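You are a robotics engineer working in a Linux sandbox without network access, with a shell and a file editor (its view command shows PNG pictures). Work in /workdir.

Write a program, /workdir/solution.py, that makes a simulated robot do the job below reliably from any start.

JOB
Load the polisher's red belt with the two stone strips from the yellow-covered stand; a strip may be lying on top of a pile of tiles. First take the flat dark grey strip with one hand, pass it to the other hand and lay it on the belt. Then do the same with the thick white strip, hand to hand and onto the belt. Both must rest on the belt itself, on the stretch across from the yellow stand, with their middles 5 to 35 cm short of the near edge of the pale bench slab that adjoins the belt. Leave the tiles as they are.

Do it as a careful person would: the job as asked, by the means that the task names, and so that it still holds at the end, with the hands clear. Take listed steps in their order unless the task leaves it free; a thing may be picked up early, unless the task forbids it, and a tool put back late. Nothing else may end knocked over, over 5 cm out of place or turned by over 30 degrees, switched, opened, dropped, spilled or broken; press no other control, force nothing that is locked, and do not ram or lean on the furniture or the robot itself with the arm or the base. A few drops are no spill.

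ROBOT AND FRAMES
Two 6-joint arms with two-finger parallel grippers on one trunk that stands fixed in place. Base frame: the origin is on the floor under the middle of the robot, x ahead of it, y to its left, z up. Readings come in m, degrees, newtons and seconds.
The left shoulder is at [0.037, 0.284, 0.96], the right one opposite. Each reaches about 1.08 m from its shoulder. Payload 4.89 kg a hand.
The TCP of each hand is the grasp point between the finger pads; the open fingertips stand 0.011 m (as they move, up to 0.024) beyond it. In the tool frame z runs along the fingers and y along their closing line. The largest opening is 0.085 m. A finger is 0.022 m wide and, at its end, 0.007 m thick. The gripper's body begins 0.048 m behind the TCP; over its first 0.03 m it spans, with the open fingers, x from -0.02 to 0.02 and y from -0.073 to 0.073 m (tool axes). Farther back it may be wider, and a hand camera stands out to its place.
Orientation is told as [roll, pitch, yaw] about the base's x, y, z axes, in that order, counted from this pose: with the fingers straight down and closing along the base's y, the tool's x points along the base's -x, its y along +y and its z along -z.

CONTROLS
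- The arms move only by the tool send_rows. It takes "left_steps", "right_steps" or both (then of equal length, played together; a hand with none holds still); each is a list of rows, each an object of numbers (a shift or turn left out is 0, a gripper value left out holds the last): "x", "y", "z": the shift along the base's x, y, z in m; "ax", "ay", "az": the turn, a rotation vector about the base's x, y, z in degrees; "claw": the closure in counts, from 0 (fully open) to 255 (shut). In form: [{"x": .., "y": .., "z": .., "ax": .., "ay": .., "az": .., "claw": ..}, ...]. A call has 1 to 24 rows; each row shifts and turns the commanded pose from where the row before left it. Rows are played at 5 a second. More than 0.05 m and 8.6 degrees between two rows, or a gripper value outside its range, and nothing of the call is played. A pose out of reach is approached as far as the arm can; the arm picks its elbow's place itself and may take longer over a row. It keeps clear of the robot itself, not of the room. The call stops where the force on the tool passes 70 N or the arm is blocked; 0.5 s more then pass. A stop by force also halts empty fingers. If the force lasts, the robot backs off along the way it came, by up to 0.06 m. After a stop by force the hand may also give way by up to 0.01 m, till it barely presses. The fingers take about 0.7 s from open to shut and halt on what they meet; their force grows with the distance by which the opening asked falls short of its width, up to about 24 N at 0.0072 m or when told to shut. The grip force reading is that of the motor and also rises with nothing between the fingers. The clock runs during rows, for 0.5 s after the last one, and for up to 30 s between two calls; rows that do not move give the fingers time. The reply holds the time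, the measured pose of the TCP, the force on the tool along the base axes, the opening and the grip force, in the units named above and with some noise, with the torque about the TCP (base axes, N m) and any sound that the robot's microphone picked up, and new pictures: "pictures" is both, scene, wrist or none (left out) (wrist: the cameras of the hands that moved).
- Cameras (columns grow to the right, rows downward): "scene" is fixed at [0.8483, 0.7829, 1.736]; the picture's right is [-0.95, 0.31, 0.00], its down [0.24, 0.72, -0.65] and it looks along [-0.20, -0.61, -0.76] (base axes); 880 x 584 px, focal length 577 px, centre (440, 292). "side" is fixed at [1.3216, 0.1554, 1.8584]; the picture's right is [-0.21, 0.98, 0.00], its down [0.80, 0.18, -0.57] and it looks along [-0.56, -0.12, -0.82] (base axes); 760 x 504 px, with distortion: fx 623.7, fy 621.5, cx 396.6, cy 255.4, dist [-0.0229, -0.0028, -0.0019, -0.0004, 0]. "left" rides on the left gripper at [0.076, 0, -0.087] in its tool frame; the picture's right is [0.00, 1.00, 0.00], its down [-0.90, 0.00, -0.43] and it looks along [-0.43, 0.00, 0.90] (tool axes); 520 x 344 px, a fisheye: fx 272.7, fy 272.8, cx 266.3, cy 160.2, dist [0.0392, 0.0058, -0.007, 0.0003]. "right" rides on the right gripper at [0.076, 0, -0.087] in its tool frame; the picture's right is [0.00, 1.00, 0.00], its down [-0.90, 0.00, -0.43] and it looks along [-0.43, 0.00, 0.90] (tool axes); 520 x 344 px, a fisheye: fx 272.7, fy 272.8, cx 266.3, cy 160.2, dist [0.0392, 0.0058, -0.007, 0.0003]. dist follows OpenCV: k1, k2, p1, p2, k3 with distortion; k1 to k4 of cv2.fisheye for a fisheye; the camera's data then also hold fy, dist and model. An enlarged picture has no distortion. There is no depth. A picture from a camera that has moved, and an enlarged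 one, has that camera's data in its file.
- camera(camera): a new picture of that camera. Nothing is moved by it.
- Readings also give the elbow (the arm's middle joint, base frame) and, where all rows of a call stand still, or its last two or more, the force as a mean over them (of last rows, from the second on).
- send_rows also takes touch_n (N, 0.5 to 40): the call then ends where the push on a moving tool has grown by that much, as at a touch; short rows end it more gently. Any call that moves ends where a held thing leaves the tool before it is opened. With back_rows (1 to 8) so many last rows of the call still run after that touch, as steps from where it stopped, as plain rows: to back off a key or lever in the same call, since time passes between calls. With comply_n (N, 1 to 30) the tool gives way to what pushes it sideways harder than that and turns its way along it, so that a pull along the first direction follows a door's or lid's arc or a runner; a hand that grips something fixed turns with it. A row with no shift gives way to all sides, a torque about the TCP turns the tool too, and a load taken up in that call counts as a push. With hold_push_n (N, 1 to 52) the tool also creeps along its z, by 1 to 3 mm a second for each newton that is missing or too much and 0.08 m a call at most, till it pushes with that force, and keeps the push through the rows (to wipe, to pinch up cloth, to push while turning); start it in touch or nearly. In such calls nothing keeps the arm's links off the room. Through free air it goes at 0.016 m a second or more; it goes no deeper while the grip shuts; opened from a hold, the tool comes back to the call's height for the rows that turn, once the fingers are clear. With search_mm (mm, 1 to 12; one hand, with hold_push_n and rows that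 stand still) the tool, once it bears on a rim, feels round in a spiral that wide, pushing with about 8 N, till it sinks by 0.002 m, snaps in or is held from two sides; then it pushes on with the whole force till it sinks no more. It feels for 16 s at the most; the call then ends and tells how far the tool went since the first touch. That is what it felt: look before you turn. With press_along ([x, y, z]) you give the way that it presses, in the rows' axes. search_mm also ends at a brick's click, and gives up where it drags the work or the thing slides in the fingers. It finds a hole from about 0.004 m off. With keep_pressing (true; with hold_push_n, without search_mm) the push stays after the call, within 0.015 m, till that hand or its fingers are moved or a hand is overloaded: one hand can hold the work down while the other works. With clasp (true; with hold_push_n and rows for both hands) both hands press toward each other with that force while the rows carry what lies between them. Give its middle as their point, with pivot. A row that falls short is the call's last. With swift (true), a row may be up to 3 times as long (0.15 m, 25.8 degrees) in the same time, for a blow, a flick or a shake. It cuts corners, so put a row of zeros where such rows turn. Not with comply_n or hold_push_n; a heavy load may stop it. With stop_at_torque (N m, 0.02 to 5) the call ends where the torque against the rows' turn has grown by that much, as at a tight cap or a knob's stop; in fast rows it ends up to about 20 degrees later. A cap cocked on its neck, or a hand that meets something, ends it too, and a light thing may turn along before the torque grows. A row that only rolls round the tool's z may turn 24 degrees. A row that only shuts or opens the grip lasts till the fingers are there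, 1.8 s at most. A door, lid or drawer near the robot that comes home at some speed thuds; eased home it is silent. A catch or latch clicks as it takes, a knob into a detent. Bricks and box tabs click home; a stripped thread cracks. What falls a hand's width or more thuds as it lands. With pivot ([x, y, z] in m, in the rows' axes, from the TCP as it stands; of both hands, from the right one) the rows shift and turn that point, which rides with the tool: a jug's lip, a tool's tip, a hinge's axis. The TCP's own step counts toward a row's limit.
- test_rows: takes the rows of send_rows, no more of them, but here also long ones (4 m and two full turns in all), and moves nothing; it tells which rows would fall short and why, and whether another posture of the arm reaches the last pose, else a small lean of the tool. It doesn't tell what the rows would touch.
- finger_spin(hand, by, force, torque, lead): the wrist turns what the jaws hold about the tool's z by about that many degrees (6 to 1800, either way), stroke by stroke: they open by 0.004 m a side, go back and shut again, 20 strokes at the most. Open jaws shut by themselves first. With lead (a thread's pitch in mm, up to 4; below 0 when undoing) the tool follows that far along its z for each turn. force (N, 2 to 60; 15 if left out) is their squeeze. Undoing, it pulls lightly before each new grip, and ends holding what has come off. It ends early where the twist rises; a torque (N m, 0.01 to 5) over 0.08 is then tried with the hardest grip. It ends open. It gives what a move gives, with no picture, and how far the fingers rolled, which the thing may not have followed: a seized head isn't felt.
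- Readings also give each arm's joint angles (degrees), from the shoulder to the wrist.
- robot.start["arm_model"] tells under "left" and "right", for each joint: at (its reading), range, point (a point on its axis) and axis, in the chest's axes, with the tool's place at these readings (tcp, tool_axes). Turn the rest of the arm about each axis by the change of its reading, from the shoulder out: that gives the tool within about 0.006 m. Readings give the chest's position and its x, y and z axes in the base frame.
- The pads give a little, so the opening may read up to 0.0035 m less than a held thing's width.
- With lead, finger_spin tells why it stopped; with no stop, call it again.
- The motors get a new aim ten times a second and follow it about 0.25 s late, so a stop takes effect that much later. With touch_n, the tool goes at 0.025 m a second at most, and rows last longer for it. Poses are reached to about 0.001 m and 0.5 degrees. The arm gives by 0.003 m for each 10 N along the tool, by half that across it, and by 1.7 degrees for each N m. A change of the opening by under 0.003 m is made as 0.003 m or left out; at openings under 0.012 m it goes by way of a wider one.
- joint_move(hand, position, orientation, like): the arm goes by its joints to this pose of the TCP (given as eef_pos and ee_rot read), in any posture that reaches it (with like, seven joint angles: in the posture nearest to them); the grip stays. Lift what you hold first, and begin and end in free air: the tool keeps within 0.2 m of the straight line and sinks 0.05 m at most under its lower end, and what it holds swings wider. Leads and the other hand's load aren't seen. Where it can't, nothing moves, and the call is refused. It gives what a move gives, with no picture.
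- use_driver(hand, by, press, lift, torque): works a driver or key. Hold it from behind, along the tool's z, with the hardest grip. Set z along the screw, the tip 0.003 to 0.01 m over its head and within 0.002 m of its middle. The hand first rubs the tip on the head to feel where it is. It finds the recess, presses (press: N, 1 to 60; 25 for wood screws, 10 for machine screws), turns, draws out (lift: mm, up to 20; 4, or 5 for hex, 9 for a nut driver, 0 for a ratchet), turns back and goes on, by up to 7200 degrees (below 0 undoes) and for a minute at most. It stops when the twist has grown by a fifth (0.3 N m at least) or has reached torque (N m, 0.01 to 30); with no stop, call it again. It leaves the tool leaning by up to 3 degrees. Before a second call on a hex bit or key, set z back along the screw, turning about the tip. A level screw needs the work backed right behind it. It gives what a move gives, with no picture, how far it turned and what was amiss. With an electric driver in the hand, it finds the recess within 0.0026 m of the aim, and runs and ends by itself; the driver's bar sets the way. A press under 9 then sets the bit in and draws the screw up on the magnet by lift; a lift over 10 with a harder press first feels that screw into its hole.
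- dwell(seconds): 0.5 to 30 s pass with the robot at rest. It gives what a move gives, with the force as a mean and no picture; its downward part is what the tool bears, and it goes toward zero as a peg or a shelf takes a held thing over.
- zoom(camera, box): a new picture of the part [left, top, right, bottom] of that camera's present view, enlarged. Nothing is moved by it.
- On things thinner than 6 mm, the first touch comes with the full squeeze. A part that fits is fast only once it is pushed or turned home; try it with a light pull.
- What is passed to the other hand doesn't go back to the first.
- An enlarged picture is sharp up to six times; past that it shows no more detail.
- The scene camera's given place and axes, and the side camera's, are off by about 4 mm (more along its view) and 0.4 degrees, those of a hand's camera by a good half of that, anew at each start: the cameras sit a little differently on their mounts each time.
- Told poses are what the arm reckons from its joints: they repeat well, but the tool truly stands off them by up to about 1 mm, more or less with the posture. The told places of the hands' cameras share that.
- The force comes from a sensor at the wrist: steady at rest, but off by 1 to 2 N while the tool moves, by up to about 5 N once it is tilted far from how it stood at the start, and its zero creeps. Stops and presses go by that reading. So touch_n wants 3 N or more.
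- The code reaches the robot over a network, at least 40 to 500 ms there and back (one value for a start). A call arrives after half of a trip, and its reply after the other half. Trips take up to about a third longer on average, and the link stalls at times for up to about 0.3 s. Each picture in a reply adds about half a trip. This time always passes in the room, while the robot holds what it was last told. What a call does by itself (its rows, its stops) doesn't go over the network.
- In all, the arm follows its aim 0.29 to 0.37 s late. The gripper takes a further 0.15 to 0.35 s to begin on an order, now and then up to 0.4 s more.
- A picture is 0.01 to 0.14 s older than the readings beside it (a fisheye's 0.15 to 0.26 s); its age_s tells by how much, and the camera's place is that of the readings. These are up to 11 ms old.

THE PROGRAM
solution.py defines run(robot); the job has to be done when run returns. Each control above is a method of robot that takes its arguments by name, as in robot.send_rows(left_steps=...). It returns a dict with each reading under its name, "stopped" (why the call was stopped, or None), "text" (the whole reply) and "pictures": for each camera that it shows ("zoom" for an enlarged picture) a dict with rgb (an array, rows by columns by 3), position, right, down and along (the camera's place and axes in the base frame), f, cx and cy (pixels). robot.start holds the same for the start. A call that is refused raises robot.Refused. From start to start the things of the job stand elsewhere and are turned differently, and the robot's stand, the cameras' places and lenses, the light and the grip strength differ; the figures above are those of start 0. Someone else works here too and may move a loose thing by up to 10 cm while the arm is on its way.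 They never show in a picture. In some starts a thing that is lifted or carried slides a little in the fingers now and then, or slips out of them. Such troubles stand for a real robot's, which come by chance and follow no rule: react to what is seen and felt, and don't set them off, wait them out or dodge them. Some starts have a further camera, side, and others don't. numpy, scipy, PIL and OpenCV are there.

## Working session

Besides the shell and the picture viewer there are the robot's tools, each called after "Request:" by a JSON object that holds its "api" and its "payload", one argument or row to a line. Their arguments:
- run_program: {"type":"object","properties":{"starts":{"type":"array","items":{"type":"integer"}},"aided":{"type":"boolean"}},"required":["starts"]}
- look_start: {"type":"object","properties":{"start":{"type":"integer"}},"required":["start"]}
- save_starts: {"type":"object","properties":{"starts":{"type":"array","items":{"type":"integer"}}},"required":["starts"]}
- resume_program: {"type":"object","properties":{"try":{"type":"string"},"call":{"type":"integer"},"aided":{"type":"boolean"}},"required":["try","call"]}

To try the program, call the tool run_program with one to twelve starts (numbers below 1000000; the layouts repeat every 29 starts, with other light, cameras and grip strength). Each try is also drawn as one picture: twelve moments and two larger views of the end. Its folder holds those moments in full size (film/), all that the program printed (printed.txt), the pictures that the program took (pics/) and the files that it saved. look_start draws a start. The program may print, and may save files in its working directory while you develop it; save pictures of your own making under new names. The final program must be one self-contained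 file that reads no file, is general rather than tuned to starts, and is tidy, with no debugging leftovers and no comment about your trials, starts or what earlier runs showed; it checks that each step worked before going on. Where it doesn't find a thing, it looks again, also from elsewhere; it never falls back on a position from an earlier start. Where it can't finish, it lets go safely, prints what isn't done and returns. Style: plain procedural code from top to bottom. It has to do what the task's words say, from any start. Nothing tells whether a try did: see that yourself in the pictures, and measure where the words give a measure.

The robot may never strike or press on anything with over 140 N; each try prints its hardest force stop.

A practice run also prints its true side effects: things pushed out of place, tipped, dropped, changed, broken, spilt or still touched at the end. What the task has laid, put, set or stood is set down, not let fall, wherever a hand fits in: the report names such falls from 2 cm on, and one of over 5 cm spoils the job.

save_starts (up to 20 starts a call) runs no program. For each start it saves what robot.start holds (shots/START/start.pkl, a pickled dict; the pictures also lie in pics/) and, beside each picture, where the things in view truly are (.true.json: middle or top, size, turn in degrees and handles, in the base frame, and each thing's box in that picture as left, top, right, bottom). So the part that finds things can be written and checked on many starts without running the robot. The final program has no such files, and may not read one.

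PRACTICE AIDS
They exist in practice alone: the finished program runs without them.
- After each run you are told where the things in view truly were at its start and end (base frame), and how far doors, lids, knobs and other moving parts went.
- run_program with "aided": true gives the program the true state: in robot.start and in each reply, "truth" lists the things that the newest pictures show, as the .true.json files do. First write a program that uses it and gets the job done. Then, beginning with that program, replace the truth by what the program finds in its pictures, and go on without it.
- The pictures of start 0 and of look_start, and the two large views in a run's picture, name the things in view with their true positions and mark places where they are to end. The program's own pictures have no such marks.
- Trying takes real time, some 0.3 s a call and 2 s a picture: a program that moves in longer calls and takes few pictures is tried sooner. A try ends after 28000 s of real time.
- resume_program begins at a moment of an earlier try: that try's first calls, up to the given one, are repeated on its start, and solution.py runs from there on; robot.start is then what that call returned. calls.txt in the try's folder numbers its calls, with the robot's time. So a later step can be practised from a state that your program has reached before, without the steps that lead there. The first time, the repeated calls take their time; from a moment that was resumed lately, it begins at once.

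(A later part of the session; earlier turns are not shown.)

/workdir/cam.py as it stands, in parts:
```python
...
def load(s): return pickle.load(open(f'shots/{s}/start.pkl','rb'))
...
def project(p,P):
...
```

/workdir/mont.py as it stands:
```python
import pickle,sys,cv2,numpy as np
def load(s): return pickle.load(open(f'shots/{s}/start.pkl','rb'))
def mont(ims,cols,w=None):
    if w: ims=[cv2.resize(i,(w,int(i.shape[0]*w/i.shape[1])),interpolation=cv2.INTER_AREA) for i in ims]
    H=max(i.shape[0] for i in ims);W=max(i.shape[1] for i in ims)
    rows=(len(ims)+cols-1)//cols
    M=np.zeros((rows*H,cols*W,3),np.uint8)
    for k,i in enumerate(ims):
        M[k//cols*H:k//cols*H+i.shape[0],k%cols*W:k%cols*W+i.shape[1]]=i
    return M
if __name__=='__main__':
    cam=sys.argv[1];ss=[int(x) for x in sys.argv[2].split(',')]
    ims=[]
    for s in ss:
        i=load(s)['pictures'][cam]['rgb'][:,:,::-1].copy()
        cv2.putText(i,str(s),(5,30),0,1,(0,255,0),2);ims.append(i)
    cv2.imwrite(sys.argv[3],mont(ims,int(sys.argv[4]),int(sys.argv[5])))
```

View /workdir/v/m1.png

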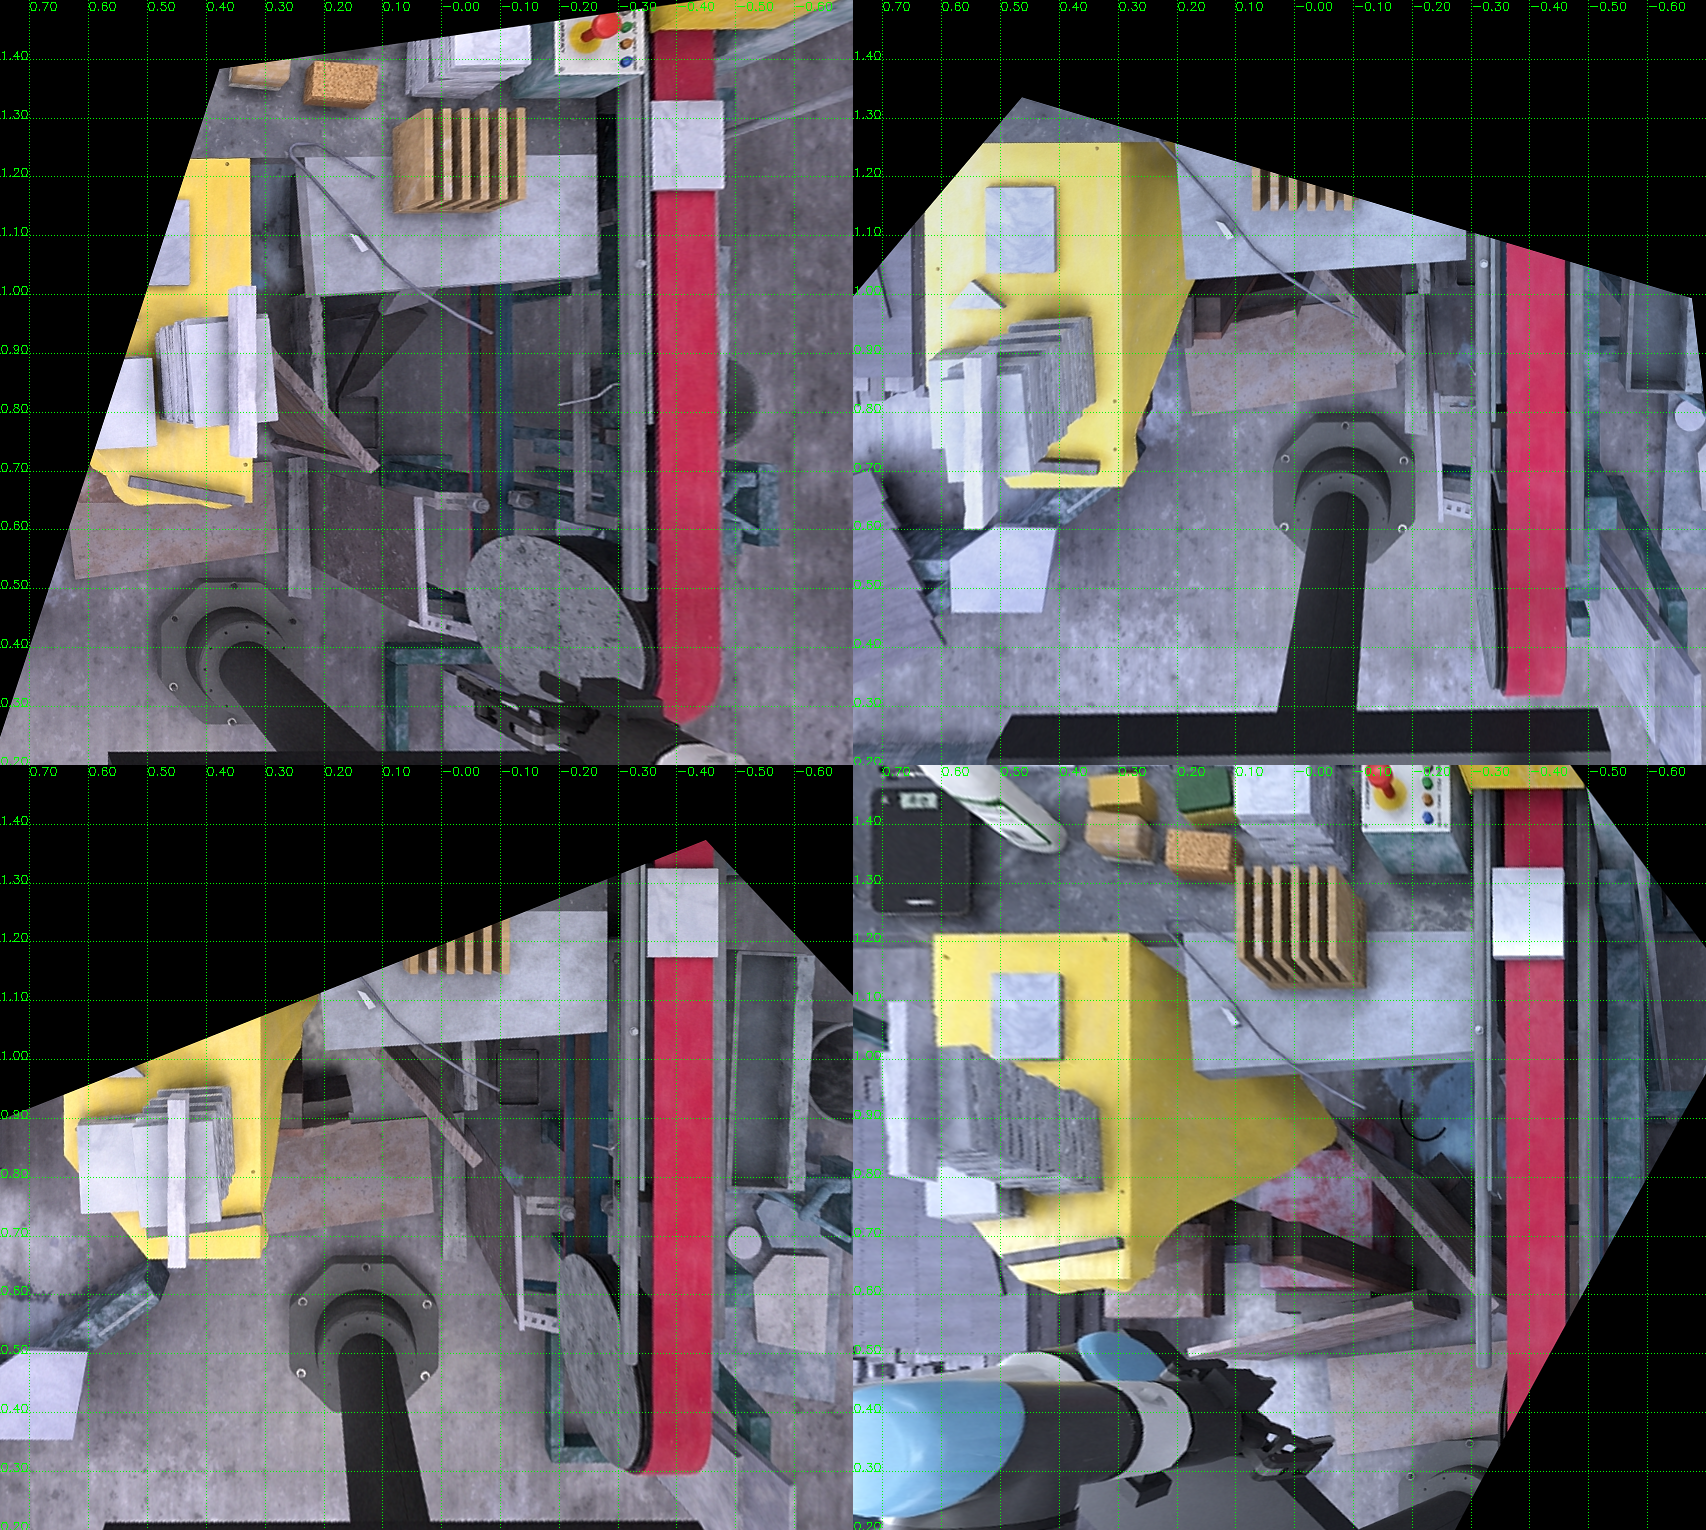

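```bash
cd /workdir; cat > kin.py <<'E'
import numpy as np
from scipy.spatial.transform import Rotation as Rot
DOWN=np.diag([-1.,1.,-1.])
def hand_R(yaw,lean):
    # lean>0: hand's body leans toward the camera side (tool +x)
    return Rot.from_euler('z',yaw,degrees=True).as_matrix()@Rot.from_euler('y',-lean,degrees=True).as_matrix()@DOWN
def fk(m,q):
    R=np.eye(3);t=np.zeros(3);pts=[];axs=[]
    for i in range(7):
        a=np.array(m['axis'][i]);p=np.array(m['point'][i])
        pts.append(R@p+t);axs.append(R@a)
        if not a.any(): continue
        r=Rot.from_rotvec(a/np.linalg.norm(a)*np.radians(q[i]-m['at'][i])).as_matrix()
        t=t+R@(p-r@p);R=R@r
    off=np.array([0,0,0.96])
    return R@np.array(m['tcp'])+t+off,R@np.array(m['tool_axes']).T,np.array(pts)+off,np.array(axs)
def ik(m,p,R,q0):
    q=np.array(q0,float)
    for it in range(100):
        P,Rr,pts,axs=fk(m,q)
        e=np.r_[p-P,0.3*Rot.from_matrix(R@Rr.T).as_rotvec()]
        if np.linalg.norm(e)<2e-4: return q,True
        J=np.c_[np.cross(axs,P-pts),0.3*axs].T
        dq=J.T@np.linalg.solve(J@J.T+1e-4*np.eye(6),e)
        dq*=min(1,0.3/np.abs(dq).max())
        q+=np.degrees(dq)
    return q,False
if __name__=='__main__':
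    from cam import load
    d=load(0);M=d['arm_model']
    np.set_printoptions(precision=3,suppress=True,linewidth=160)
    def T(h,p,yaw,lean):
        q,ok=ik(M[h],np.array(p),hand_R(yaw,lean),M[h]['at']);print(h,p,yaw,lean,ok,q.round(0))
    print(hand_R(0,20))
    T('left',[.9,.415,.98],0,20);T('left',[.919,.415,.98],0,0);T('left',[.919,.415,1.08],0,0);T('left',[.87,.415,1.1],0,20)
    T('left',[.7,.43,.82],-90,20);T('left',[.7,.43,.82],90,20);T('left',[.7,.38,.82],50,20)
    for x in(.45,.55,.65):
        T('left',[x,.03,1.05],-90,20);T('right',[x,-.03,1.05],90,20)
    T('right',[.83,-.41,.84],0,20);T('right',[.83,.19,.84],45,20);T('right',[.83,.19,.94],45,20)
    T('left',[.3,.82,.98],45,20);T('left',[.19,.71,.82],-45,20);T('left',[.19,.71,.82],135,20)
    for z in (1.1,1.2,1.3):
        for x in(.7,.8,.9):
            T('left',[x,.41,z],0,-25)
            T('left',[x,.41,z],0,0)
E
python3 kin.py
```

```text
[[-0.94   0.     0.342]
 [ 0.     1.     0.   ]
 [-0.342  0.    -0.94 ]]
left [0.9, 0.415, 0.98] 0 20 True [-10.  40.   0.  66. 126.  87.  -9.]
left [0.919, 0.415, 0.98] 0 0 True [-9. 57.  0. 28. 85. 90. -9.]
left [0.919, 0.415, 1.08] 0 0 False [-9. 69.  0. -9. 60. 90. -9.]
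left [0.87, 0.415, 1.1] 0 20 True [-10.  33.   0.  61. 113.  87. -10.]
left [0.7, 0.43, 0.82] -90 20 True [ -20.   34.    0.   97.  123.   71. -111.]
left [0.7, 0.43, 0.82] 90 20 True [ -6.  35.   0.  98. 135. 110.  84.]
left [0.7, 0.38, 0.82] 50 20 True [ -3.  32.   0. 107. 153. 104.  45.]
left [0.45, 0.03, 1.05] -90 20 True [ 23.   1.   0. 107. 116.  72. -66.]
right [0.45, -0.03, 1.05] 90 20 True [ 23.   1.   0. 107. 116.  72. -66.]
left [0.55, 0.03, 1.05] -90 20 True [ 19.  12.   0.  95. 113.  71. -70.]
right [0.55, -0.03, 1.05] 90 20 True [ 19.  12.   0.  94. 113.  71. -70.]
left [0.65, 0.03, 1.05] -90 20 True [ 16.  23.   0.  79. 108.  71. -73.]
right [0.65, -0.03, 1.05] 90 20 True [ 16.  23.   0.  79. 108.  71. -73.]
right [0.83, -0.41, 0.84] 0 20 True [-10.  41.   0.  89. 149.  86. -10.]
right [0.83, 0.19, 0.84] 45 20 True [ 29.  73.   0.  24. 116.  85. -15.]
right [0.83, 0.19, 0.94] 45 20 True [ 29.  73.   0.   9. 102.  85. -15.]
left [0.3, 0.82, 0.98] 45 20 True [-82. -10.   0. 130. 137.  78. -36.]
left [0.19, 0.71, 0.82] -45 20 True [-101.   -1.    0.  143.  125.   79. -147.]
left [0.19, 0.71, 0.82] 135 20 True [-78.   1.   0. 155. 167. 107.  56.]
left [0.7, 0.41, 1.1] 0 -25 True [-10.  36.   0.  45.  57.  94.  -9.]
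left [0.7, 0.41, 1.1] 0 0 True [-11.  18.   0.  75.  93.  90. -11.]
left [0.8, 0.41, 1.1] 0 -25 False [ -9.  68.   0. -13.  30.  94.  -8.]
left [0.8, 0.41, 1.1] 0 0 True [-10.  34.   0.  52.  86.  90. -10.]
left [0.9, 0.41, 1.1] 0 -25 False [ -8.  71.   0. -14.  35.  93.  -7.]
left [0.9, 0.41, 1.1] 0 0 False [-9. 65.  0. -5. 60. 90. -9.]
left [0.7, 0.41, 1.2] 0 -25 True [-10.  46.   0.  13.  34.  94.  -9.]
left [0.7, 0.41, 1.2] 0 0 True [-11.  20.   0.  58.  78.  90. -11.]
left [0.8, 0.41, 1.2] 0 -25 False [ -9.  62.   0. -14.  26.  93.  -8.]
left [0.8, 0.41, 1.2] 0 0 True [-10.  39.   0.  29.  67.  90. -10.]
left [0.9, 0.41, 1.2] 0 -25 False [ -8.  65.   0. -14.  31.  93.  -8.]
left [0.9, 0.41, 1.2] 0 0 False [ -9.  63.   0. -14.  51.  90.  -9.]
left [0.7, 0.41, 1.3] 0 -25 False [-10.  53.   0. -14.  16.  94.  -9.]
left [0.7, 0.41, 1.3] 0 0 True [-11.  27.   0.  32.  59.  90. -11.]
left [0.8, 0.41, 1.3] 0 -25 False [ -9.  57.   0. -14.  22.  93.  -8.]
left [0.8, 0.41, 1.3] 0 0 False [-10.  54.   0. -14.  41.  90. -10.]
left [0.9, 0.41, 1.3] 0 -25 False [ -8.  60.   0. -14.  28.  93.  -8.]
left [0.9, 0.41, 1.3] 0 0 False [ -9.  58.   0. -14.  48.  89.  -9.]
```

```bash
cd /workdir; cat > base.py <<'E'
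import numpy as np, cv2, pickle
from scipy.spatial.transform import Rotation as Rot
DOWN=np.diag([-1.,1.,-1.])
S={}
def hand_R(yaw,lean):
    return Rot.from_euler('z',yaw,degrees=True).as_matrix()@Rot.from_euler('y',-lean,degrees=True).as_matrix()@DOWN
def pose(h):
    r=S['r']; return np.array(r[h+'_eef_pos']),Rot.from_euler('xyz',r[h+'_ee_rot'],degrees=True).as_matrix()@DOWN
def move(robot,goals,step=0.045,turn=8.0,claw={},**kw):
    d={}
    n=1
    for h,(p,R) in goals.items():
        p0,R0=pose(h); d[h]=(np.array(p)-p0,Rot.from_matrix(R@R0.T).as_rotvec(degrees=True))
        n=max(n,int(np.ceil(np.linalg.norm(d[h][0])/step)),int(np.ceil(np.linalg.norm(d[h][1])/turn)))
    rows={h:[dict(zip(['x','y','z','ax','ay','az'],map(float,np.r_[d[h][0],d[h][1]]/n))) for i in range(n)] for h in d}
    for h in claw: rows[h][0]['claw']=claw[h]
    for i in range(0,n,24):
        S['r']=robot.send_rows(**{h+'_steps':rows[h][i:i+24] for h in rows},**kw)
        if S['r']['stopped']: print('STOP',S['r']['stopped']);break
    return S['r']
def grip(robot,h,c,n=5):
    S['r']=robot.send_rows(**{h+'_steps':[{'claw':c}]+[{}]*(n-1)});return S['r']
def show(tag,h):
    r=S['r'];print(tag,'t',r['t'],h,r[h+'_eef_pos'],r[h+'_ee_rot'],'F',r[h+'_ft_force'],'M',r[h+'_moment'],'open',r[h+'_opening'],r[h+'_finger_force'],'q',r[h+'_joint angles'],r['stopped'])
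E
cat base.py > solution.py; cat >> solution.py <<'E'
def run(robot):
    S['r']=robot.start
    T={t['name']:t for t in robot.start['truth']}
    print(T)
    shots=[]
    def snap(c):
        r=robot.camera(camera=c); shots.append((c,r['pictures'][c],r.get('truth'))); return r
    d=T['broken stone strip'];w=T['stone strip']
    dc=np.array(d['centre']);wc=np.array(w['centre'])
    for p,yaw,lean in [((0.72,0.41,1.15),0,0),((0.75,0.33,1.12),0,0),((0.75,0.5,1.12),0,0),((0.82,0.41,1.1),0,0),((0.70,0.41,1.08),0,-25)]:
        move(robot,{'left':(p,hand_R(yaw,lean))});show('look','left');r=snap('left')
    print(r['text']); print(r.keys())
    r=robot.zoom(camera='left',box=[130,60,390,230]);print(r['text']);print({k:(v if k!='rgb' else v.shape) for k,v in r['pictures']['zoom'].items()})
    u=np.array([np.cos(np.radians(d['yaw'])),np.sin(np.radians(d['yaw'])),0]); 
    if u[1]<0:u=-u
    yaw=np.degrees(np.arctan2(-u[1],-u[0]))
    R=hand_R(yaw,18);g=dc+0.03*u
    move(robot,{'left':(g+[0,0,0.25]+u*0.05,R)},claw={'left':120});show('above','left');snap('left')
    move(robot,{'left':(g+[0,0,0.12],R)});show('above','left');snap('left')
    move(robot,{'left':(g+[0,0,0.04],R)});show('above','left');snap('left')
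    r=move(robot,{'left':(g+[0,0,-0.0],R)},step=0.004,touch_n=4);show('touch','left');print(r['text'])
    p,_=pose('left')
    move(robot,{'left':(p+[0,0,0.005],R)});show('up','left')
    grip(robot,'left',255);show('grip','left');snap('left')
    p,_=pose('left')
    move(robot,{'left':(p+[0,0,0.05],R)},step=0.015);show('lift','left');snap('left')
    move(robot,{'left':(p+[-0.1,0,0.2],R)});show('lift','left')
    H=np.array([0.55,0,1.05])
    move(robot,{'right':(H+[0,-0.15,0.12],hand_R(90,18))},claw={'right':100});show('wait','right')
    move(robot,{'left':(H+[0,0.03,0],hand_R(-90,18))});show('ho','left');snap('left');snap('right');r=snap('scene');print(r['truth'])
    move(robot,{'right':(H+[0,-0.05,0.06],hand_R(90,18))});show('pre','right');snap('right')
    move(robot,{'right':(H+[0,-0.03,0.0],hand_R(90,18))},step=0.01,touch_n=5);show('at','right');snap('right');snap('scene')
    grip(robot,'right',255);show('grip','right');show('grip','left')
    grip(robot,'left',100);show('rel','right');show('rel','left')
    move(robot,{'left':(H+[0,0.08,0.1],hand_R(-90,18))});show('away','left');snap('right')
    g=np.array(T['start of the belt']['top'])+[-0.03,-0.025,0]
    R=hand_R(0,18)
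    move(robot,{'right':(g+[0,0,0.15],R)});show('over','right');snap('right')
    move(robot,{'right':(g+[0,0,0.04],R)});show('over','right');snap('right')
    r=move(robot,{'right':(g+[0,0,-0.03],R)},step=0.004,touch_n=5);show('touch','right');print(r['text'])
    grip(robot,'right',150);show('rel','right')
    move(robot,{'right':(g+[0,0,0.15],R)});show('over','right');r=snap('right');print(r['truth'])
    for p in [(0.8,-0.35,1.1),(0.9,-0.2,1.05),(0.8,-0.2,1.1)]:
        move(robot,{'right':(p,hand_R(0,10))},claw={'right':0});show('look','right');r=snap('right')
    print(r['truth'])
    pickle.dump(shots,open('shots.pkl','wb'))
E
```

```text
(no output)
```

Request:
{"api": "run_program", "payload": {
  "starts": [0],
  "aided": true
}}

```text
start 0: the program ran to its end; ended at 84 s after 52 calls; force stops 0; side effects: none; picture: runs/004_start0/film.png
truly, at the start (base frame, m): broken stone strip middle [0.665, 0.429, 0.806], turned -101.0 degrees; start of the belt top [0.8, -0.406, 0.83], turned -90.0 degrees; stone strip middle [0.869, 0.415, 0.984], turned 0.0 degrees; raw tile middle [0.868, 0.421, 0.964], turned -85.0 degrees
truly, at the end (base frame, m): broken stone strip middle [0.799, -0.431, 0.836], turned -180.0 degrees; start of the belt top [0.8, -0.406, 0.83], turned -90.0 degrees; stone strip middle [0.869, 0.415, 0.984], turned 0.0 degrees
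truly, parts that move: far guide roller turns from 0 (shut) to 360 (open) degrees: 0 at the start, 0 to 0 on the way, 0 at the end; near guide roller turns from 0 (shut) to 360 (open) degrees: 0 at the start, 0 to 0 on the way, 0 at the end
0.0798, 1.1503]
left_ee_rot: [-0.2, -18.0, -89.8]
left_ft_force: [0.5, -0.2, -0.5]
left_moment: [-0.01, 0.05, -0.03]
left_opening: 0.0516
left_finger_force: 0.0
left_joint angles: [14.5, 6.8, 0.0, 84.6, 96.0, 72.5, -74.6]
left_elbow: [0.107, 0.401, 1.3822]
right_eef_pos: [0.7697, -0.4313, 0.8603]
right_ee_rot: [0.0, -18.3, 0.2]
right_ft_force: [-0.3, -1.1, 0.8]
right_moment: [0.15, -0.26, 0.05]
right_opening: 0.02
right_finger_force: 23.9
right_joint angles: [-13.2, 32.7, 0.0, 98.5, 149.1, 85.8, -12.8]
right_elbow: [0.285, -0.4659, 1.318]
right joints allow a turn about the tool's z of: [180.0, -160.0]
chest position: [0.0002, 0.0001, 0.9599]
chest axes: [[1.0, 0.0, 0.0], [0.0, 1.0, 0.0], [0.0, 0.0, 1.0]]
stopped in row 5 (right hand): the force on the tool changed by as much as was asked; the commanded pose now lies on the row's line, as far along as the tool got
rel t 71.3 right [0.7697, -0.4313, 0.8603] [0.1, -17.9, 0.2] F [-1.0, -0.8, 0.3] M [0.13, -0.12, 0.02] open 0.0356 0.1 q [-13.2, 32.7, 0.0, 98.2, 148.3, 85.8, -12.8] None
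over t 73.0 right [0.7701, -0.431, 0.9801] [-0.2, -18.0, -0.1] F [-1.5, -1.0, -0.4] M [0.13, -0.19, 0.02] open 0.0356 0.0 q [-13.0, 23.9, 0.0, 91.6, 133.1, 86.3, -12.3] None
[{'name': 'broken stone strip', 'centre': [0.799, -0.431, 0.836], 'size': [0.201, 0.02, 0.012], 'yaw': -180.0, 'tilt': 0, 'foot_top_z': [0.83, 0.842]}, {'name': 'start of the belt', 'top': [0.8, -0.406, 0.83], 'size': [0.13, 0.34], 'yaw': -90.0}, {'name': 'stone strip', 'centre': [0.869, 0.415, 0.984], 'size': [0.239, 0.026, 0.03], 'yaw': 0.0, 'tilt': 0, 'foot_top_z': [0.969, 0.999]}]
look t 76.2 right [0.7995, -0.3489, 1.1004] [0.0, -10.2, -0.2] F [-0.6, -0.7, -0.5] M [0.1, -0.1, 0.0] open 0.0852 0.1 q [-5.2, 27.6, 0.0, 64.6, 102.5, 89.2, -4.9] None
look t 80.0 right [0.9011, -0.2012, 1.0505] [-0.1, -9.9, 0.1] F [-0.8, -0.8, -0.1] M [0.11, -0.1, 0.01] open 0.0852 0.2 q [6.0, 51.0, 0.0, 32.6, 93.4, 91.2, 5.8] None
look t 83.2 right [0.8008, -0.1991, 1.0994] [-0.2, -9.9, 0.1] F [-0.5, -0.3, 0.2] M [0.06, -0.05, 0.0] open 0.0852 0.0 q [7.1, 32.8, 0.0, 56.6, 99.3, 91.3, 6.8] None
[{'name': 'broken stone strip', 'centre': [0.799, -0.431, 0.836], 'size': [0.201, 0.02, 0.012], 'yaw': -180.0, 'tilt': 0, 'foot_top_z': [0.83, 0.842]}, {'name': 'start of the belt', 'top': [0.8, -0.406, 0.83], 'size': [0.13, 0.34], 'yaw': -90.0}, {'name': 'stone strip', 'centre': [0.869, 0.415, 0.984], 'size': [0.239, 0.026, 0.03], 'yaw': 0.0, 'tilt': 0, 'foot_top_z': [0.969, 0.999]}]
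```

```bash
cd /workdir; ls runs/004_start0 runs/004_start0/pics; grep -E "^(look|above|touch|up|grip|lift|wait|ho|pre|at|rel|away|over|STOP|dict_keys|\{'pos)" runs/004_start0/printed.txt | cut -c1-330; grep -B3 -A3 dict_keys runs/004_start0/printed.txt | cut -c1-600; cat runs/004_start0/calls.txt | cut -c1-120 | head -20
```

```text
runs/004_start0:
calls.txt
film
film.png
pics
printed.txt
shots.pkl
solution.py

runs/004_start0/pics:
000_left.json
000_left.png
000_right.json
000_right.png
000_scene.json
000_scene.png
000_side.json
000_side.png
002_left.json
002_left.png
005_left.json
005_left.png
007_left.json
007_left.png
010_left.json
010_left.png
012_left.json
012_left.png
013_zoom.json
013_zoom.png
016_left.json
016_left.png
018_left.json
018_left.png
020_left.json
020_left.png
026_left.json
026_left.png
028_left.json
028_left.png
034_left.json
034_left.png
035_right.json
035_right.png
036_scene.json
036_scene.png
038_right.json
038_right.png
041_right.json
041_right.png
042_scene.json
042_scene.png
047_right.json
047_right.png
050_right.json
050_right.png
052_right.json
052_right.png
057_right.json
057_right.png
060_right.json
060_right.png
062_right.json
062_right.png
065_right.json
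065_right.png
look t 2.3 left [0.7204, 0.4098, 1.15] [-0.1, 0.2, 0.0] F [0.3, 0.2, 0.1] M [-0.04, 0.02, 0.0] open 0.0852 0.1 q [-10.8, 21.7, 0.0, 62.8, 84.3, 89.9, -10.8] None
look t 5.0 left [0.7503, 0.3295, 1.1199] [0.1, -0.3, 0.0] F [-0.2, 0.2, 0.4] M [-0.02, 0.0, 0.01] open 0.0852 0.0 q [-3.6, 26.7, 0.0, 60.2, 87.1, 90.1, -3.6] None
look t 7.6 left [0.7488, 0.5005, 1.1203] [-0.1, 0.2, 0.0] F [0.9, 0.2, -0.1] M [-0.02, 0.11, 0.02] open 0.0852 0.0 q [-17.8, 26.5, 0.0, 60.2, 86.5, 90.0, -17.8] None
look t 11.1 left [0.8198, 0.4108, 1.1003] [0.0, -0.1, 0.0] F [-0.1, -0.7, 0.0] M [0.1, 0.0, 0.01] open 0.0852 0.0 q [-9.5, 37.3, 0.0, 46.2, 83.7, 90.0, -9.4] None
look t 14.6 left [0.7008, 0.409, 1.0787] [0.1, 25.1, 0.0] F [0.1, 0.3, 0.5] M [-0.04, 0.0, 0.04] open 0.0852 0.1 q [-9.5, 36.1, 0.0, 48.6, 59.9, 94.1, -8.6] None
dict_keys(['stopped', 'text', 'taken', 'truth', 'pictures'])
{'position': array([0.6693, 0.4094, 1.1898]), 'right': array([4.0e-04, 1.0e+00, 2.3e-03]), 'down': array([ 1.0e+00, -4.0e-04,  6.6e-03]), 'along': array([ 0.0066,  0.0023, -1.    ]), 'f': 486.4, 'cx': 274.3, 'cy': 292.1, 'age_s': 0.242, 'rgb': (520, 520, 3)}
above t 19.7 left [0.6799, 0.5064, 1.0563] [0.3, -18.3, -100.9] F [0.5, -0.1, 0.1] M [0.02, 0.04, -0.01] open 0.0452 0.1 q [-26.1, 21.0, 0.0, 76.5, 86.5, 75.3, -128.4] None
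above t 22.1 left [0.6703, 0.4589, 0.9262] [-0.3, -17.9, -101.0] F [0.2, 0.5, 0.6] M [-0.04, 0.01, 0.01] open 0.0452 0.0 q [-22.3, 23.8, 0.0, 92.6, 106.1, 75.3, -124.7] None
above t 24.5 left [0.6711, 0.4578, 0.8462] [-0.3, -17.9, -101.0] F [0.8, 0.6, 0.1] M [-0.08, 0.1, 0.0] open 0.0452 0.0 q [-22.2, 29.6, 0.0, 97.2, 116.6, 75.2, -124.6] None
STOP stopped in row 8 (left hand): the force on the tool changed by as much as was asked; the commanded pose now lies on the row's line, as far along as the tool got
touch t 27.7 left [0.6709, 0.4592, 0.8243] [0.2, -17.9, -101.2] F [0.4, 0.3, 1.1] M [-0.03, 0.06, -0.01] open 0.0452 0.3 q [-22.4, 31.3, 0.0, 98.5, 119.9, 75.1, -124.8] stopped in row 8 (left hand): the force on the tool changed by as much as was asked; the commanded pose now lies on the row's line, as far along as the tool got
up t 29.0 left [0.6706, 0.4591, 0.8295] [0.3, -17.9, -101.2] F [0.3, 0.0, -0.3] M [-0.01, 0.03, -0.01] open 0.0452 0.0 q [-22.4, 30.8, 0.0, 98.4, 119.3, 75.0, -124.9] None
grip t 31.5 left [0.6708, 0.4592, 0.8296] [-0.1, -17.9, -100.7] F [0.0, 0.7, -0.2] M [-0.15, 0.02, -0.04] open 0.02 24.3 q [-22.3, 30.9, 0.0, 98.2, 119.0, 75.1, -124.4] None
lift t 34.2 left [0.6711, 0.4593, 0.8794] [-0.1, -18.2, -101.2] F [-0.4, 0.4, -2.2] M [-0.06, -0.07, 0.01] open 0.02 23.1 q [-22.4, 27.0, 0.0, 95.6, 112.3, 75.0, -124.9] None
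lift t 36.9 left [0.5703, 0.4596, 1.0289] [0.2, -18.1, -101.2] F [-0.2, -0.2, -2.3] M [0.03, -0.04, 0.0] open 0.02 23.9 q [-26.7, 5.8, 0.0, 99.6, 94.3, 75.7, -129.2] None
wait t 40.5 right [0.5498, -0.1497, 1.1703] [0.2, -18.1, 90.0] F [-0.5, -0.2, 0.9] M [-0.05, -0.05, -0.02] open 0.0524 0.1 q [7.0, 2.5, 0.0, 85.7, 90.3, 72.0, -82.8] None
ho t 43.7 left [0.5502, 0.0287, 1.0501] [0.2, -18.1, -89.8] F [0.3, 0.7, -1.6] M [-0.08, 0.04, -0.01] open 0.02 23.8 q [19.6, 12.2, 0.0, 93.5, 112.2, 73.1, -69.3] None
pre t 47.2 right [0.5501, -0.0492, 1.11] [-0.1, -17.7, 90.2] F [-0.5, -0.4, 0.6] M [0.02, -0.05, -0.01] open 0.052 0.1 q [17.7, 9.3, 0.0, 87.8, 102.7, 73.2, -71.6] None
at t 51.5 right [0.5502, -0.0309, 1.0503] [-0.3, -18.2, 89.7] F [-1.3, 0.5, 0.6] M [-0.11, -0.16, -0.05] open 0.052 0.2 q [19.3, 12.0, 0.0, 93.8, 112.5, 73.0, -69.4] None
grip t 55.4 right [0.5501, -0.031, 1.0503] [-0.3, -18.3, 89.8] F [-1.6, 0.3, 1.3] M [-0.04, -0.04, 0.03] open 0.02 23.7 q [19.3, 12.0, 0.0, 93.9, 112.4, 72.9, -69.5] None
grip t 55.4 left [0.5503, 0.0293, 1.05] [0.1, -18.1, -89.9] F [0.4, 0.9, -1.8] M [-0.11, -0.11, -0.04] open 0.02 24.1 q [19.5, 12.2, 0.0, 93.5, 112.1, 73.1, -69.4] None
rel t 57.9 right [0.5501, -0.0309, 1.0499] [-0.3, -18.2, 89.7] F [-0.8, 0.4, 0.6] M [-0.13, -0.08, -0.03] open 0.02 24.0 q [19.3, 12.0, 0.0, 93.9, 112.5, 73.0, -69.3] None
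rel t 57.9 left [0.5503, 0.0293, 1.05] [0.1, -18.1, -89.9] F [0.0, 0.3, 0.0] M [-0.06, -0.01, 0.0] open 0.0516 0.0 q [19.5, 12.3, 0.0, 93.5, 112.1, 73.1, -69.4] None
away t 59.6 left [0.5503, 0.0798, 1.1503] [-0.1, -18.1, -89.8] F [0.1, 0.4, -0.4] M [-0.1, 0.0, -0.02] open 0.0516 0.1 q [14.5, 6.7, 0.0, 84.7, 96.1, 72.5, -74.6] None
over t 63.7 right [0.7699, -0.4317, 0.9803] [0.5, -18.1, -0.1] F [-1.2, -0.1, 0.4] M [0.03, -0.08, -0.03] open 0.02 23.8 q [-13.4, 23.8, 0.0, 91.7, 133.0, 85.4, -12.7] None
over t 66.1 right [0.7691, -0.4307, 0.8693] [0.0, -17.9, 0.2] F [-0.9, -0.3, 0.2] M [0.05, -0.06, 0.01] open 0.02 24.4 q [-13.2, 31.8, 0.0, 98.0, 147.3, 86.0, -12.7] None
STOP stopped in row 5 (right hand): the force on the tool changed by as much as was asked; the commanded pose now lies on the row's line, as far along as the tool got
touch t 68.9 right [0.7697, -0.4313, 0.8603] [0.0, -18.3, 0.2] F [-0.3, -1.1, 0.8] M [0.15, -0.26, 0.05] open 0.02 23.9 q [-13.2, 32.7, 0.0, 98.5, 149.1, 85.8, -12.8] stopped in row 5 (right hand): the force on the tool changed by as much as was asked; the commanded pose now lies on the row's line, as far along as the tool got
rel t 71.3 right [0.7697, -0.4313, 0.8603] [0.1, -17.9, 0.2] F [-1.0, -0.8, 0.3] M [0.13, -0.12, 0.02] open 0.0356 0.1 q [-13.2, 32.7, 0.0, 98.2, 148.3, 85.8, -12.8] None
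over t 73.0 right [0.7701, -0.431, 0.9801] [-0.2, -18.0, -0.1] F [-1.5, -1.0, -0.4] M [0.13, -0.19, 0.02] open 0.0356 0.0 q [-13.0, 23.9, 0.0, 91.6, 133.1, 86.3, -12.3] None
look t 76.2 right [0.7995, -0.3489, 1.1004] [0.0, -10.2, -0.2] F [-0.6, -0.7, -0.5] M [0.1, -0.1, 0.0] open 0.0852 0.1 q [-5.2, 27.6, 0.0, 64.6, 102.5, 89.2, -4.9] None
look t 80.0 right [0.9011, -0.2012, 1.0505] [-0.1, -9.9, 0.1] F [-0.8, -0.8, -0.1] M [0.11, -0.1, 0.01] open 0.0852 0.2 q [6.0, 51.0, 0.0, 32.6, 93.4, 91.2, 5.8] None
look t 83.2 right [0.8008, -0.1991, 1.0994] [-0.2, -9.9, 0.1] F [-0.5, -0.3, 0.2] M [0.06, -0.05, 0.0] open 0.0852 0.0 q [7.1, 32.8, 0.0, 56.6, 99.3, 91.3, 6.8] None
look t 11.1 left [0.8198, 0.4108, 1.1003] [0.0, -0.1, 0.0] F [-0.1, -0.7, 0.0] M [0.1, 0.0, 0.01] open 0.0852 0.0 q [-9.5, 37.3, 0.0, 46.2, 83.7, 90.0, -9.4] None
look t 14.6 left [0.7008, 0.409, 1.0787] [0.1, 25.1, 0.0] F [0.1, 0.3, 0.5] M [-0.04, 0.0, 0.04] open 0.0852 0.1 q [-9.5, 36.1, 0.0, 48.6, 59.9, 94.1, -8.6] None
taken
dict_keys(['stopped', 'text', 'taken', 'truth', 'pictures'])
1.78 times; it has an f, cx and cy of its own
{'position': array([0.6693, 0.4094, 1.1898]), 'right': array([4.0e-04, 1.0e+00, 2.3e-03]), 'down': array([ 1.0e+00, -4.0e-04,  6.6e-03]), 'along': array([ 0.0066,  0.0023, -1.    ]), 'f': 486.4, 'cx': 274.3, 'cy': 292.1, 'age_s': 0.242, 'rgb': (520, 520, 3)}
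above t 19.7 left [0.6799, 0.5064, 1.0563] [0.3, -18.3, -100.9] F [0.5, -0.1, 0.1] M [0.02, 0.04, -0.01] open 0.0452 0.1 q [-26.1, 21.0, 0.0, 76.5, 86.5, 75.3, -128.4] None
1 2.3 s send_rows
2 2.8 s camera
3 5.0 s send_rows
4 5.5 s camera
5 7.6 s send_rows
6 8.3 s camera
7 11.1 s send_rows
8 11.6 s camera
9 14.6 s send_rows
10 15.0 s camera
11 15.6 s zoom
12 19.7 s send_rows
13 20.1 s camera
14 22.1 s send_rows
15 22.7 s camera
16 24.5 s send_rows
17 24.9 s camera
18 27.7 s send_rows
19 29.0 s send_rows
20 31.5 s send_rows
```

View /workdir/runs/004_start0/film.png

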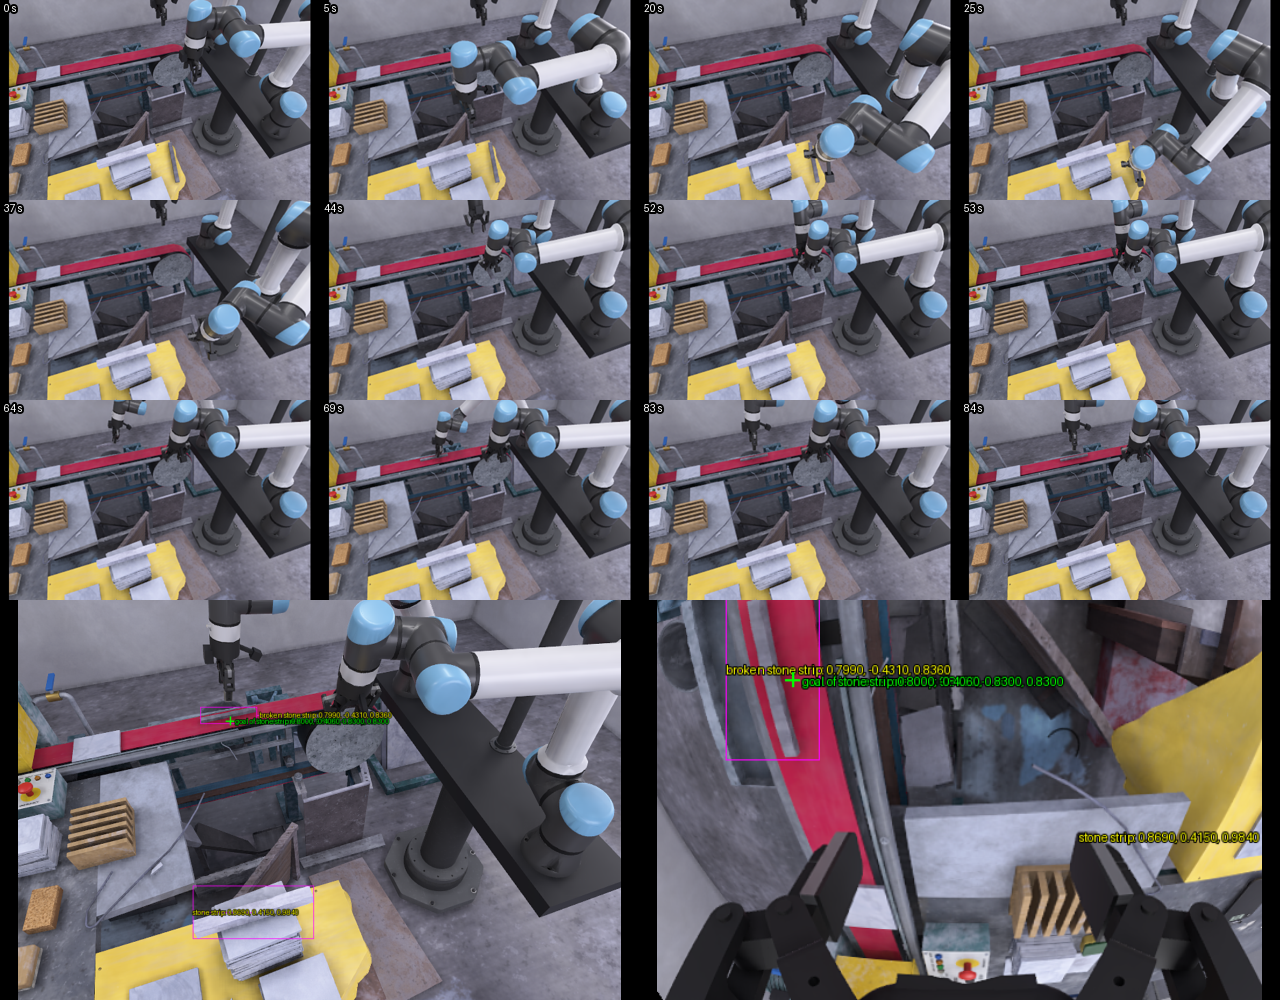

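```bash
cd /workdir; cat > pm.py <<'E'
import sys,glob,cv2,os
from mont import mont
run=glob.glob(f'runs/{sys.argv[1]}_*')[0]
pat=sys.argv[2].split(',')
fs=sorted(f for p in pat for f in glob.glob(f'{run}/pics/{p}*.png'))
ims=[]
for f in fs:
    i=cv2.imread(f);cv2.putText(i,os.path.basename(f)[:-4],(5,20),0,0.6,(0,255,0),2);ims.append(i)
cv2.imwrite('v/m1.png',mont(ims,int(sys.argv[3]),int(sys.argv[4]) if len(sys.argv)>4 else None))
print(len(fs))
E
python3 pm.py 004 '002,005,007,010,012,016,018,020,026,034,035,038,041,047,050,052,057,060,062,065' 4 480
```

```text
20
```

View /workdir/v/m1.png

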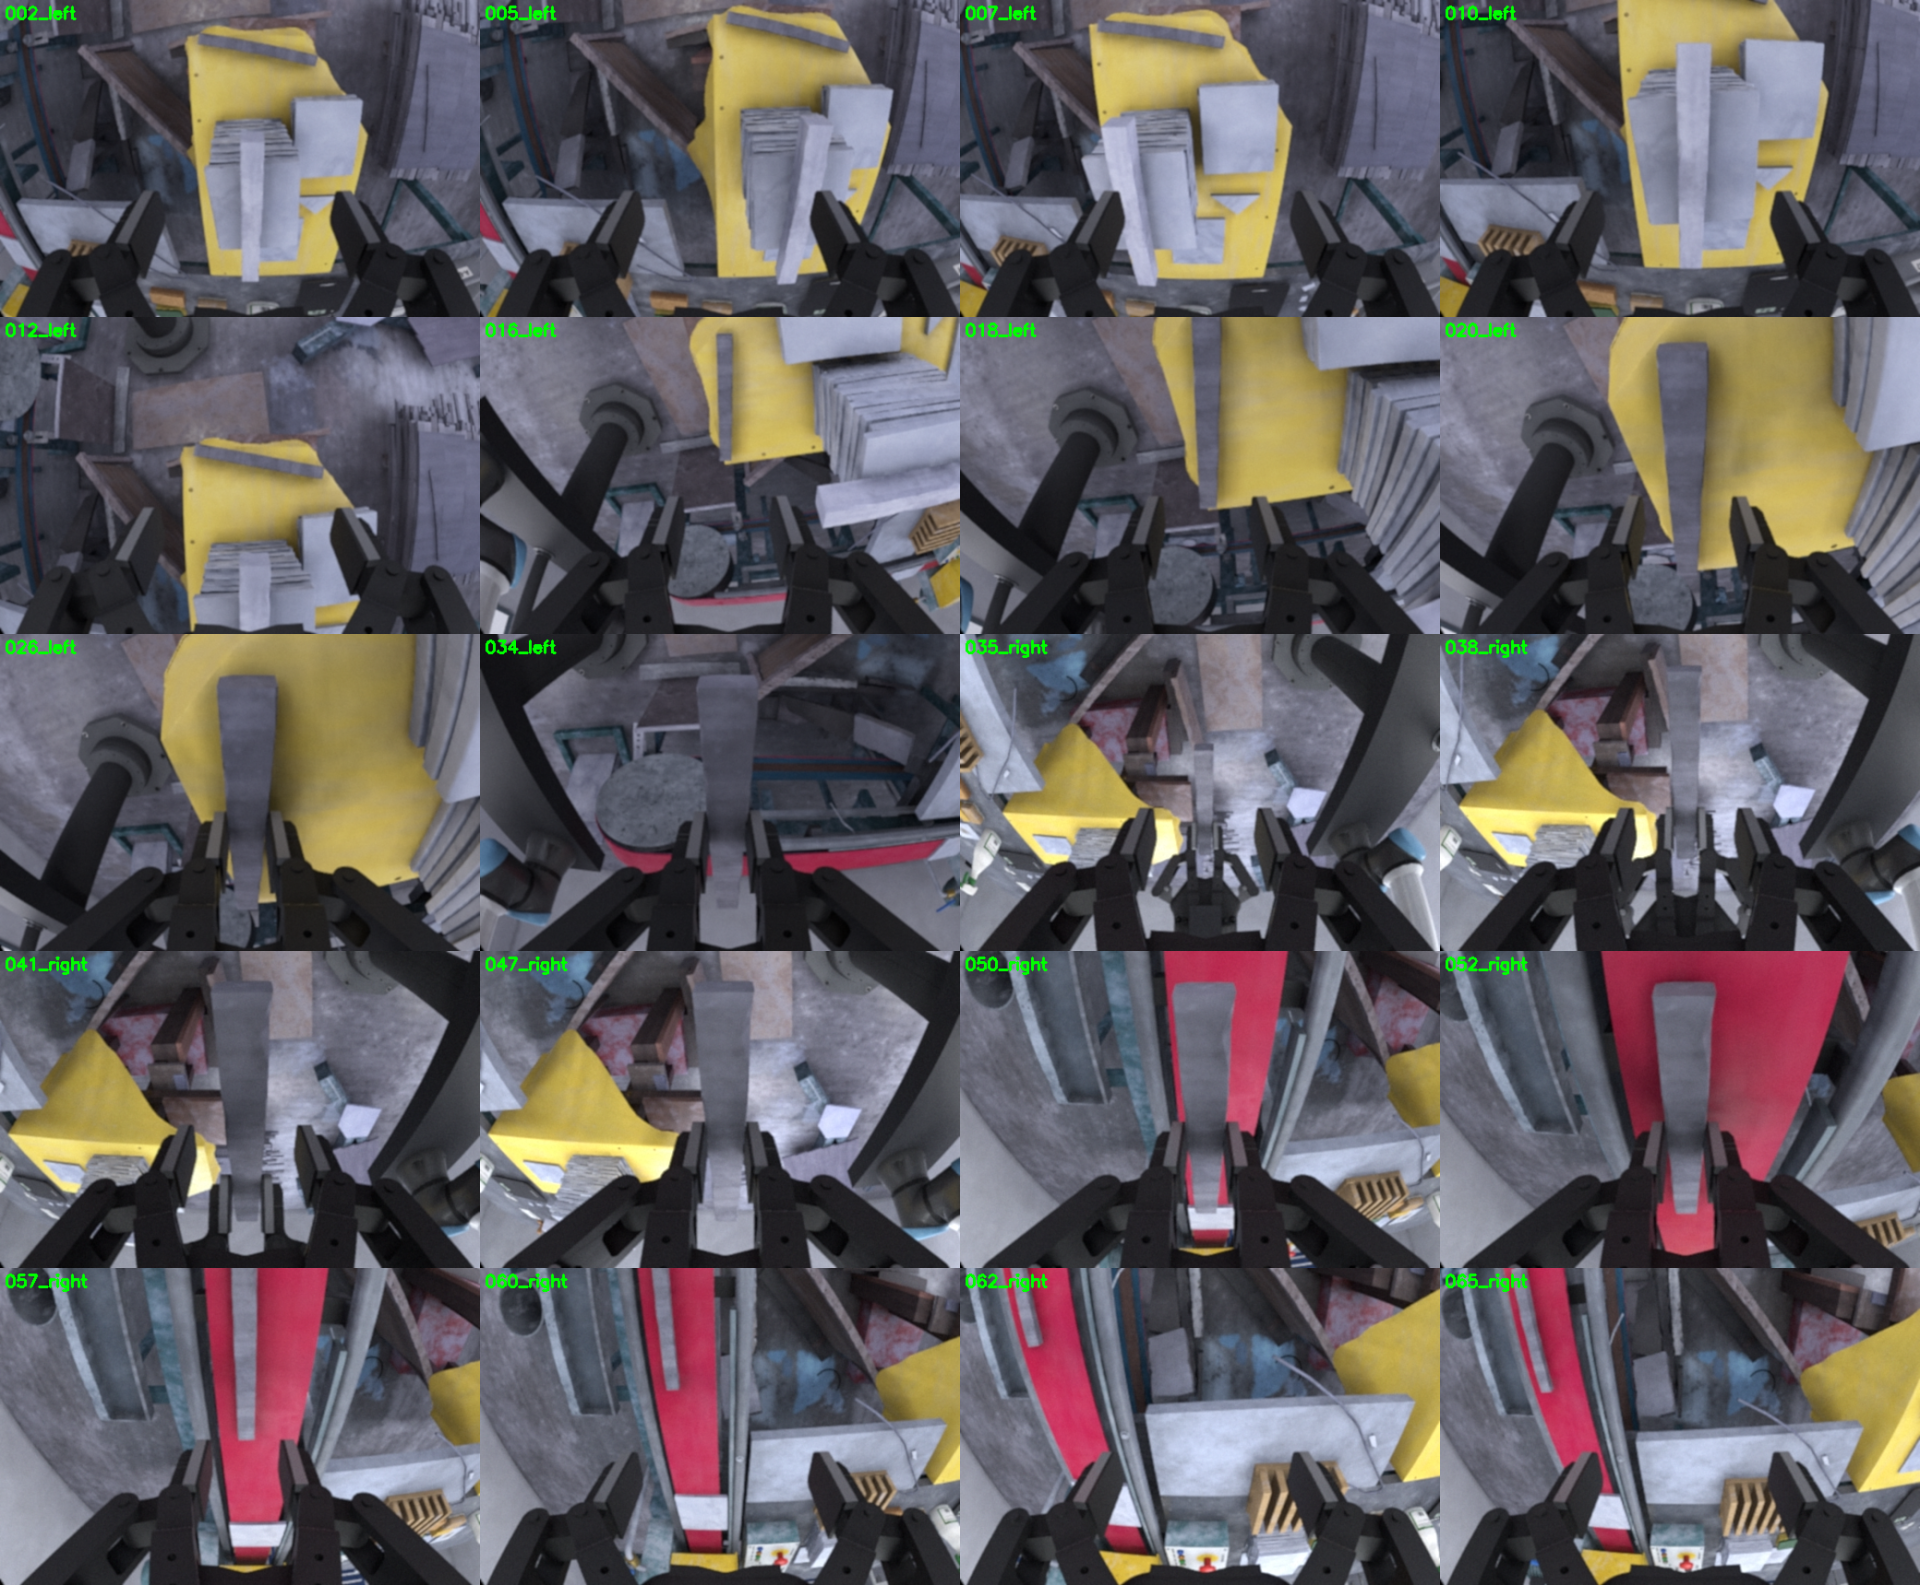

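```bash
cd /workdir; cat base.py > solution.py; sed -n '/^def project/,/^def ortho/p' cam.py | head -n -1 >> solution.py; cat >> solution.py <<'E'
def run(robot):
    S['r']=robot.start
    shots=[]
    sc=robot.start['pictures']['scene']
    P=np.array([0.62,0.1,1.0])
    v=P+[0,0,0.12]-sc['position']; az=np.degrees(np.arctan2(v[1],v[0]));el=np.degrees(np.arctan2(-v[2],np.hypot(v[0],v[1])))
    print(az,el)
    move(robot,{'right':((0.4,-0.5,1.2),hand_R(0,0))})
    for yaw,lean,c in [(az-180,0,120),(az-180,0,190),(az-270,0,120)]:
        yaw=(yaw+180)%360-180
        move(robot,{'left':(P,hand_R(yaw,lean))},claw={'left':c});grip(robot,'left',c);show('p','left')
        uv=project(sc,P+[0,0,0.12])
        r=robot.zoom(camera='scene',box=[int(uv[0]-110),max(0,int(uv[1]-110)),int(uv[0]+110),int(uv[1]+110)])
        shots.append((r['pictures']['zoom'],pose('left')))
    pickle.dump(shots,open('shots.pkl','wb'))
    # fingertip reach on the bare belt
    for c,lean in [(0,0),(60,0),(120,0),(160,0),(195,0),(120,18),(195,18),(120,30)]:
        R=hand_R(0 if c>60 else 0,lean)
        move(robot,{'right':((0.7,-0.41,0.95 if c==0 else 0.87),R)},claw={'right':c});grip(robot,'right',c)
        if c==0: move(robot,{'right':((0.7,-0.41,0.87),R)})
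        r=move(robot,{'right':((0.7,-0.41,0.83),R)},step=0.003,touch_n=4);show('touch %d %d'%(c,lean),'right')
        move(robot,{'right':((0.7,-0.41,0.87),R)})
    r=robot.test_rows(left_steps=[{'x':0.6}]);print(r)
    r=robot.test_rows(left_steps=[{'x':0.05},{'az':30}]);print(r)
    r=robot.test_rows(left_steps=[{'x':0.05},{'az':-170}]);print(r)
    r=robot.test_rows(left_steps=[{'x':0.05},{'y':-0.5,'z':-0.1}]);print(r)
E
```

```text
(no output)
```

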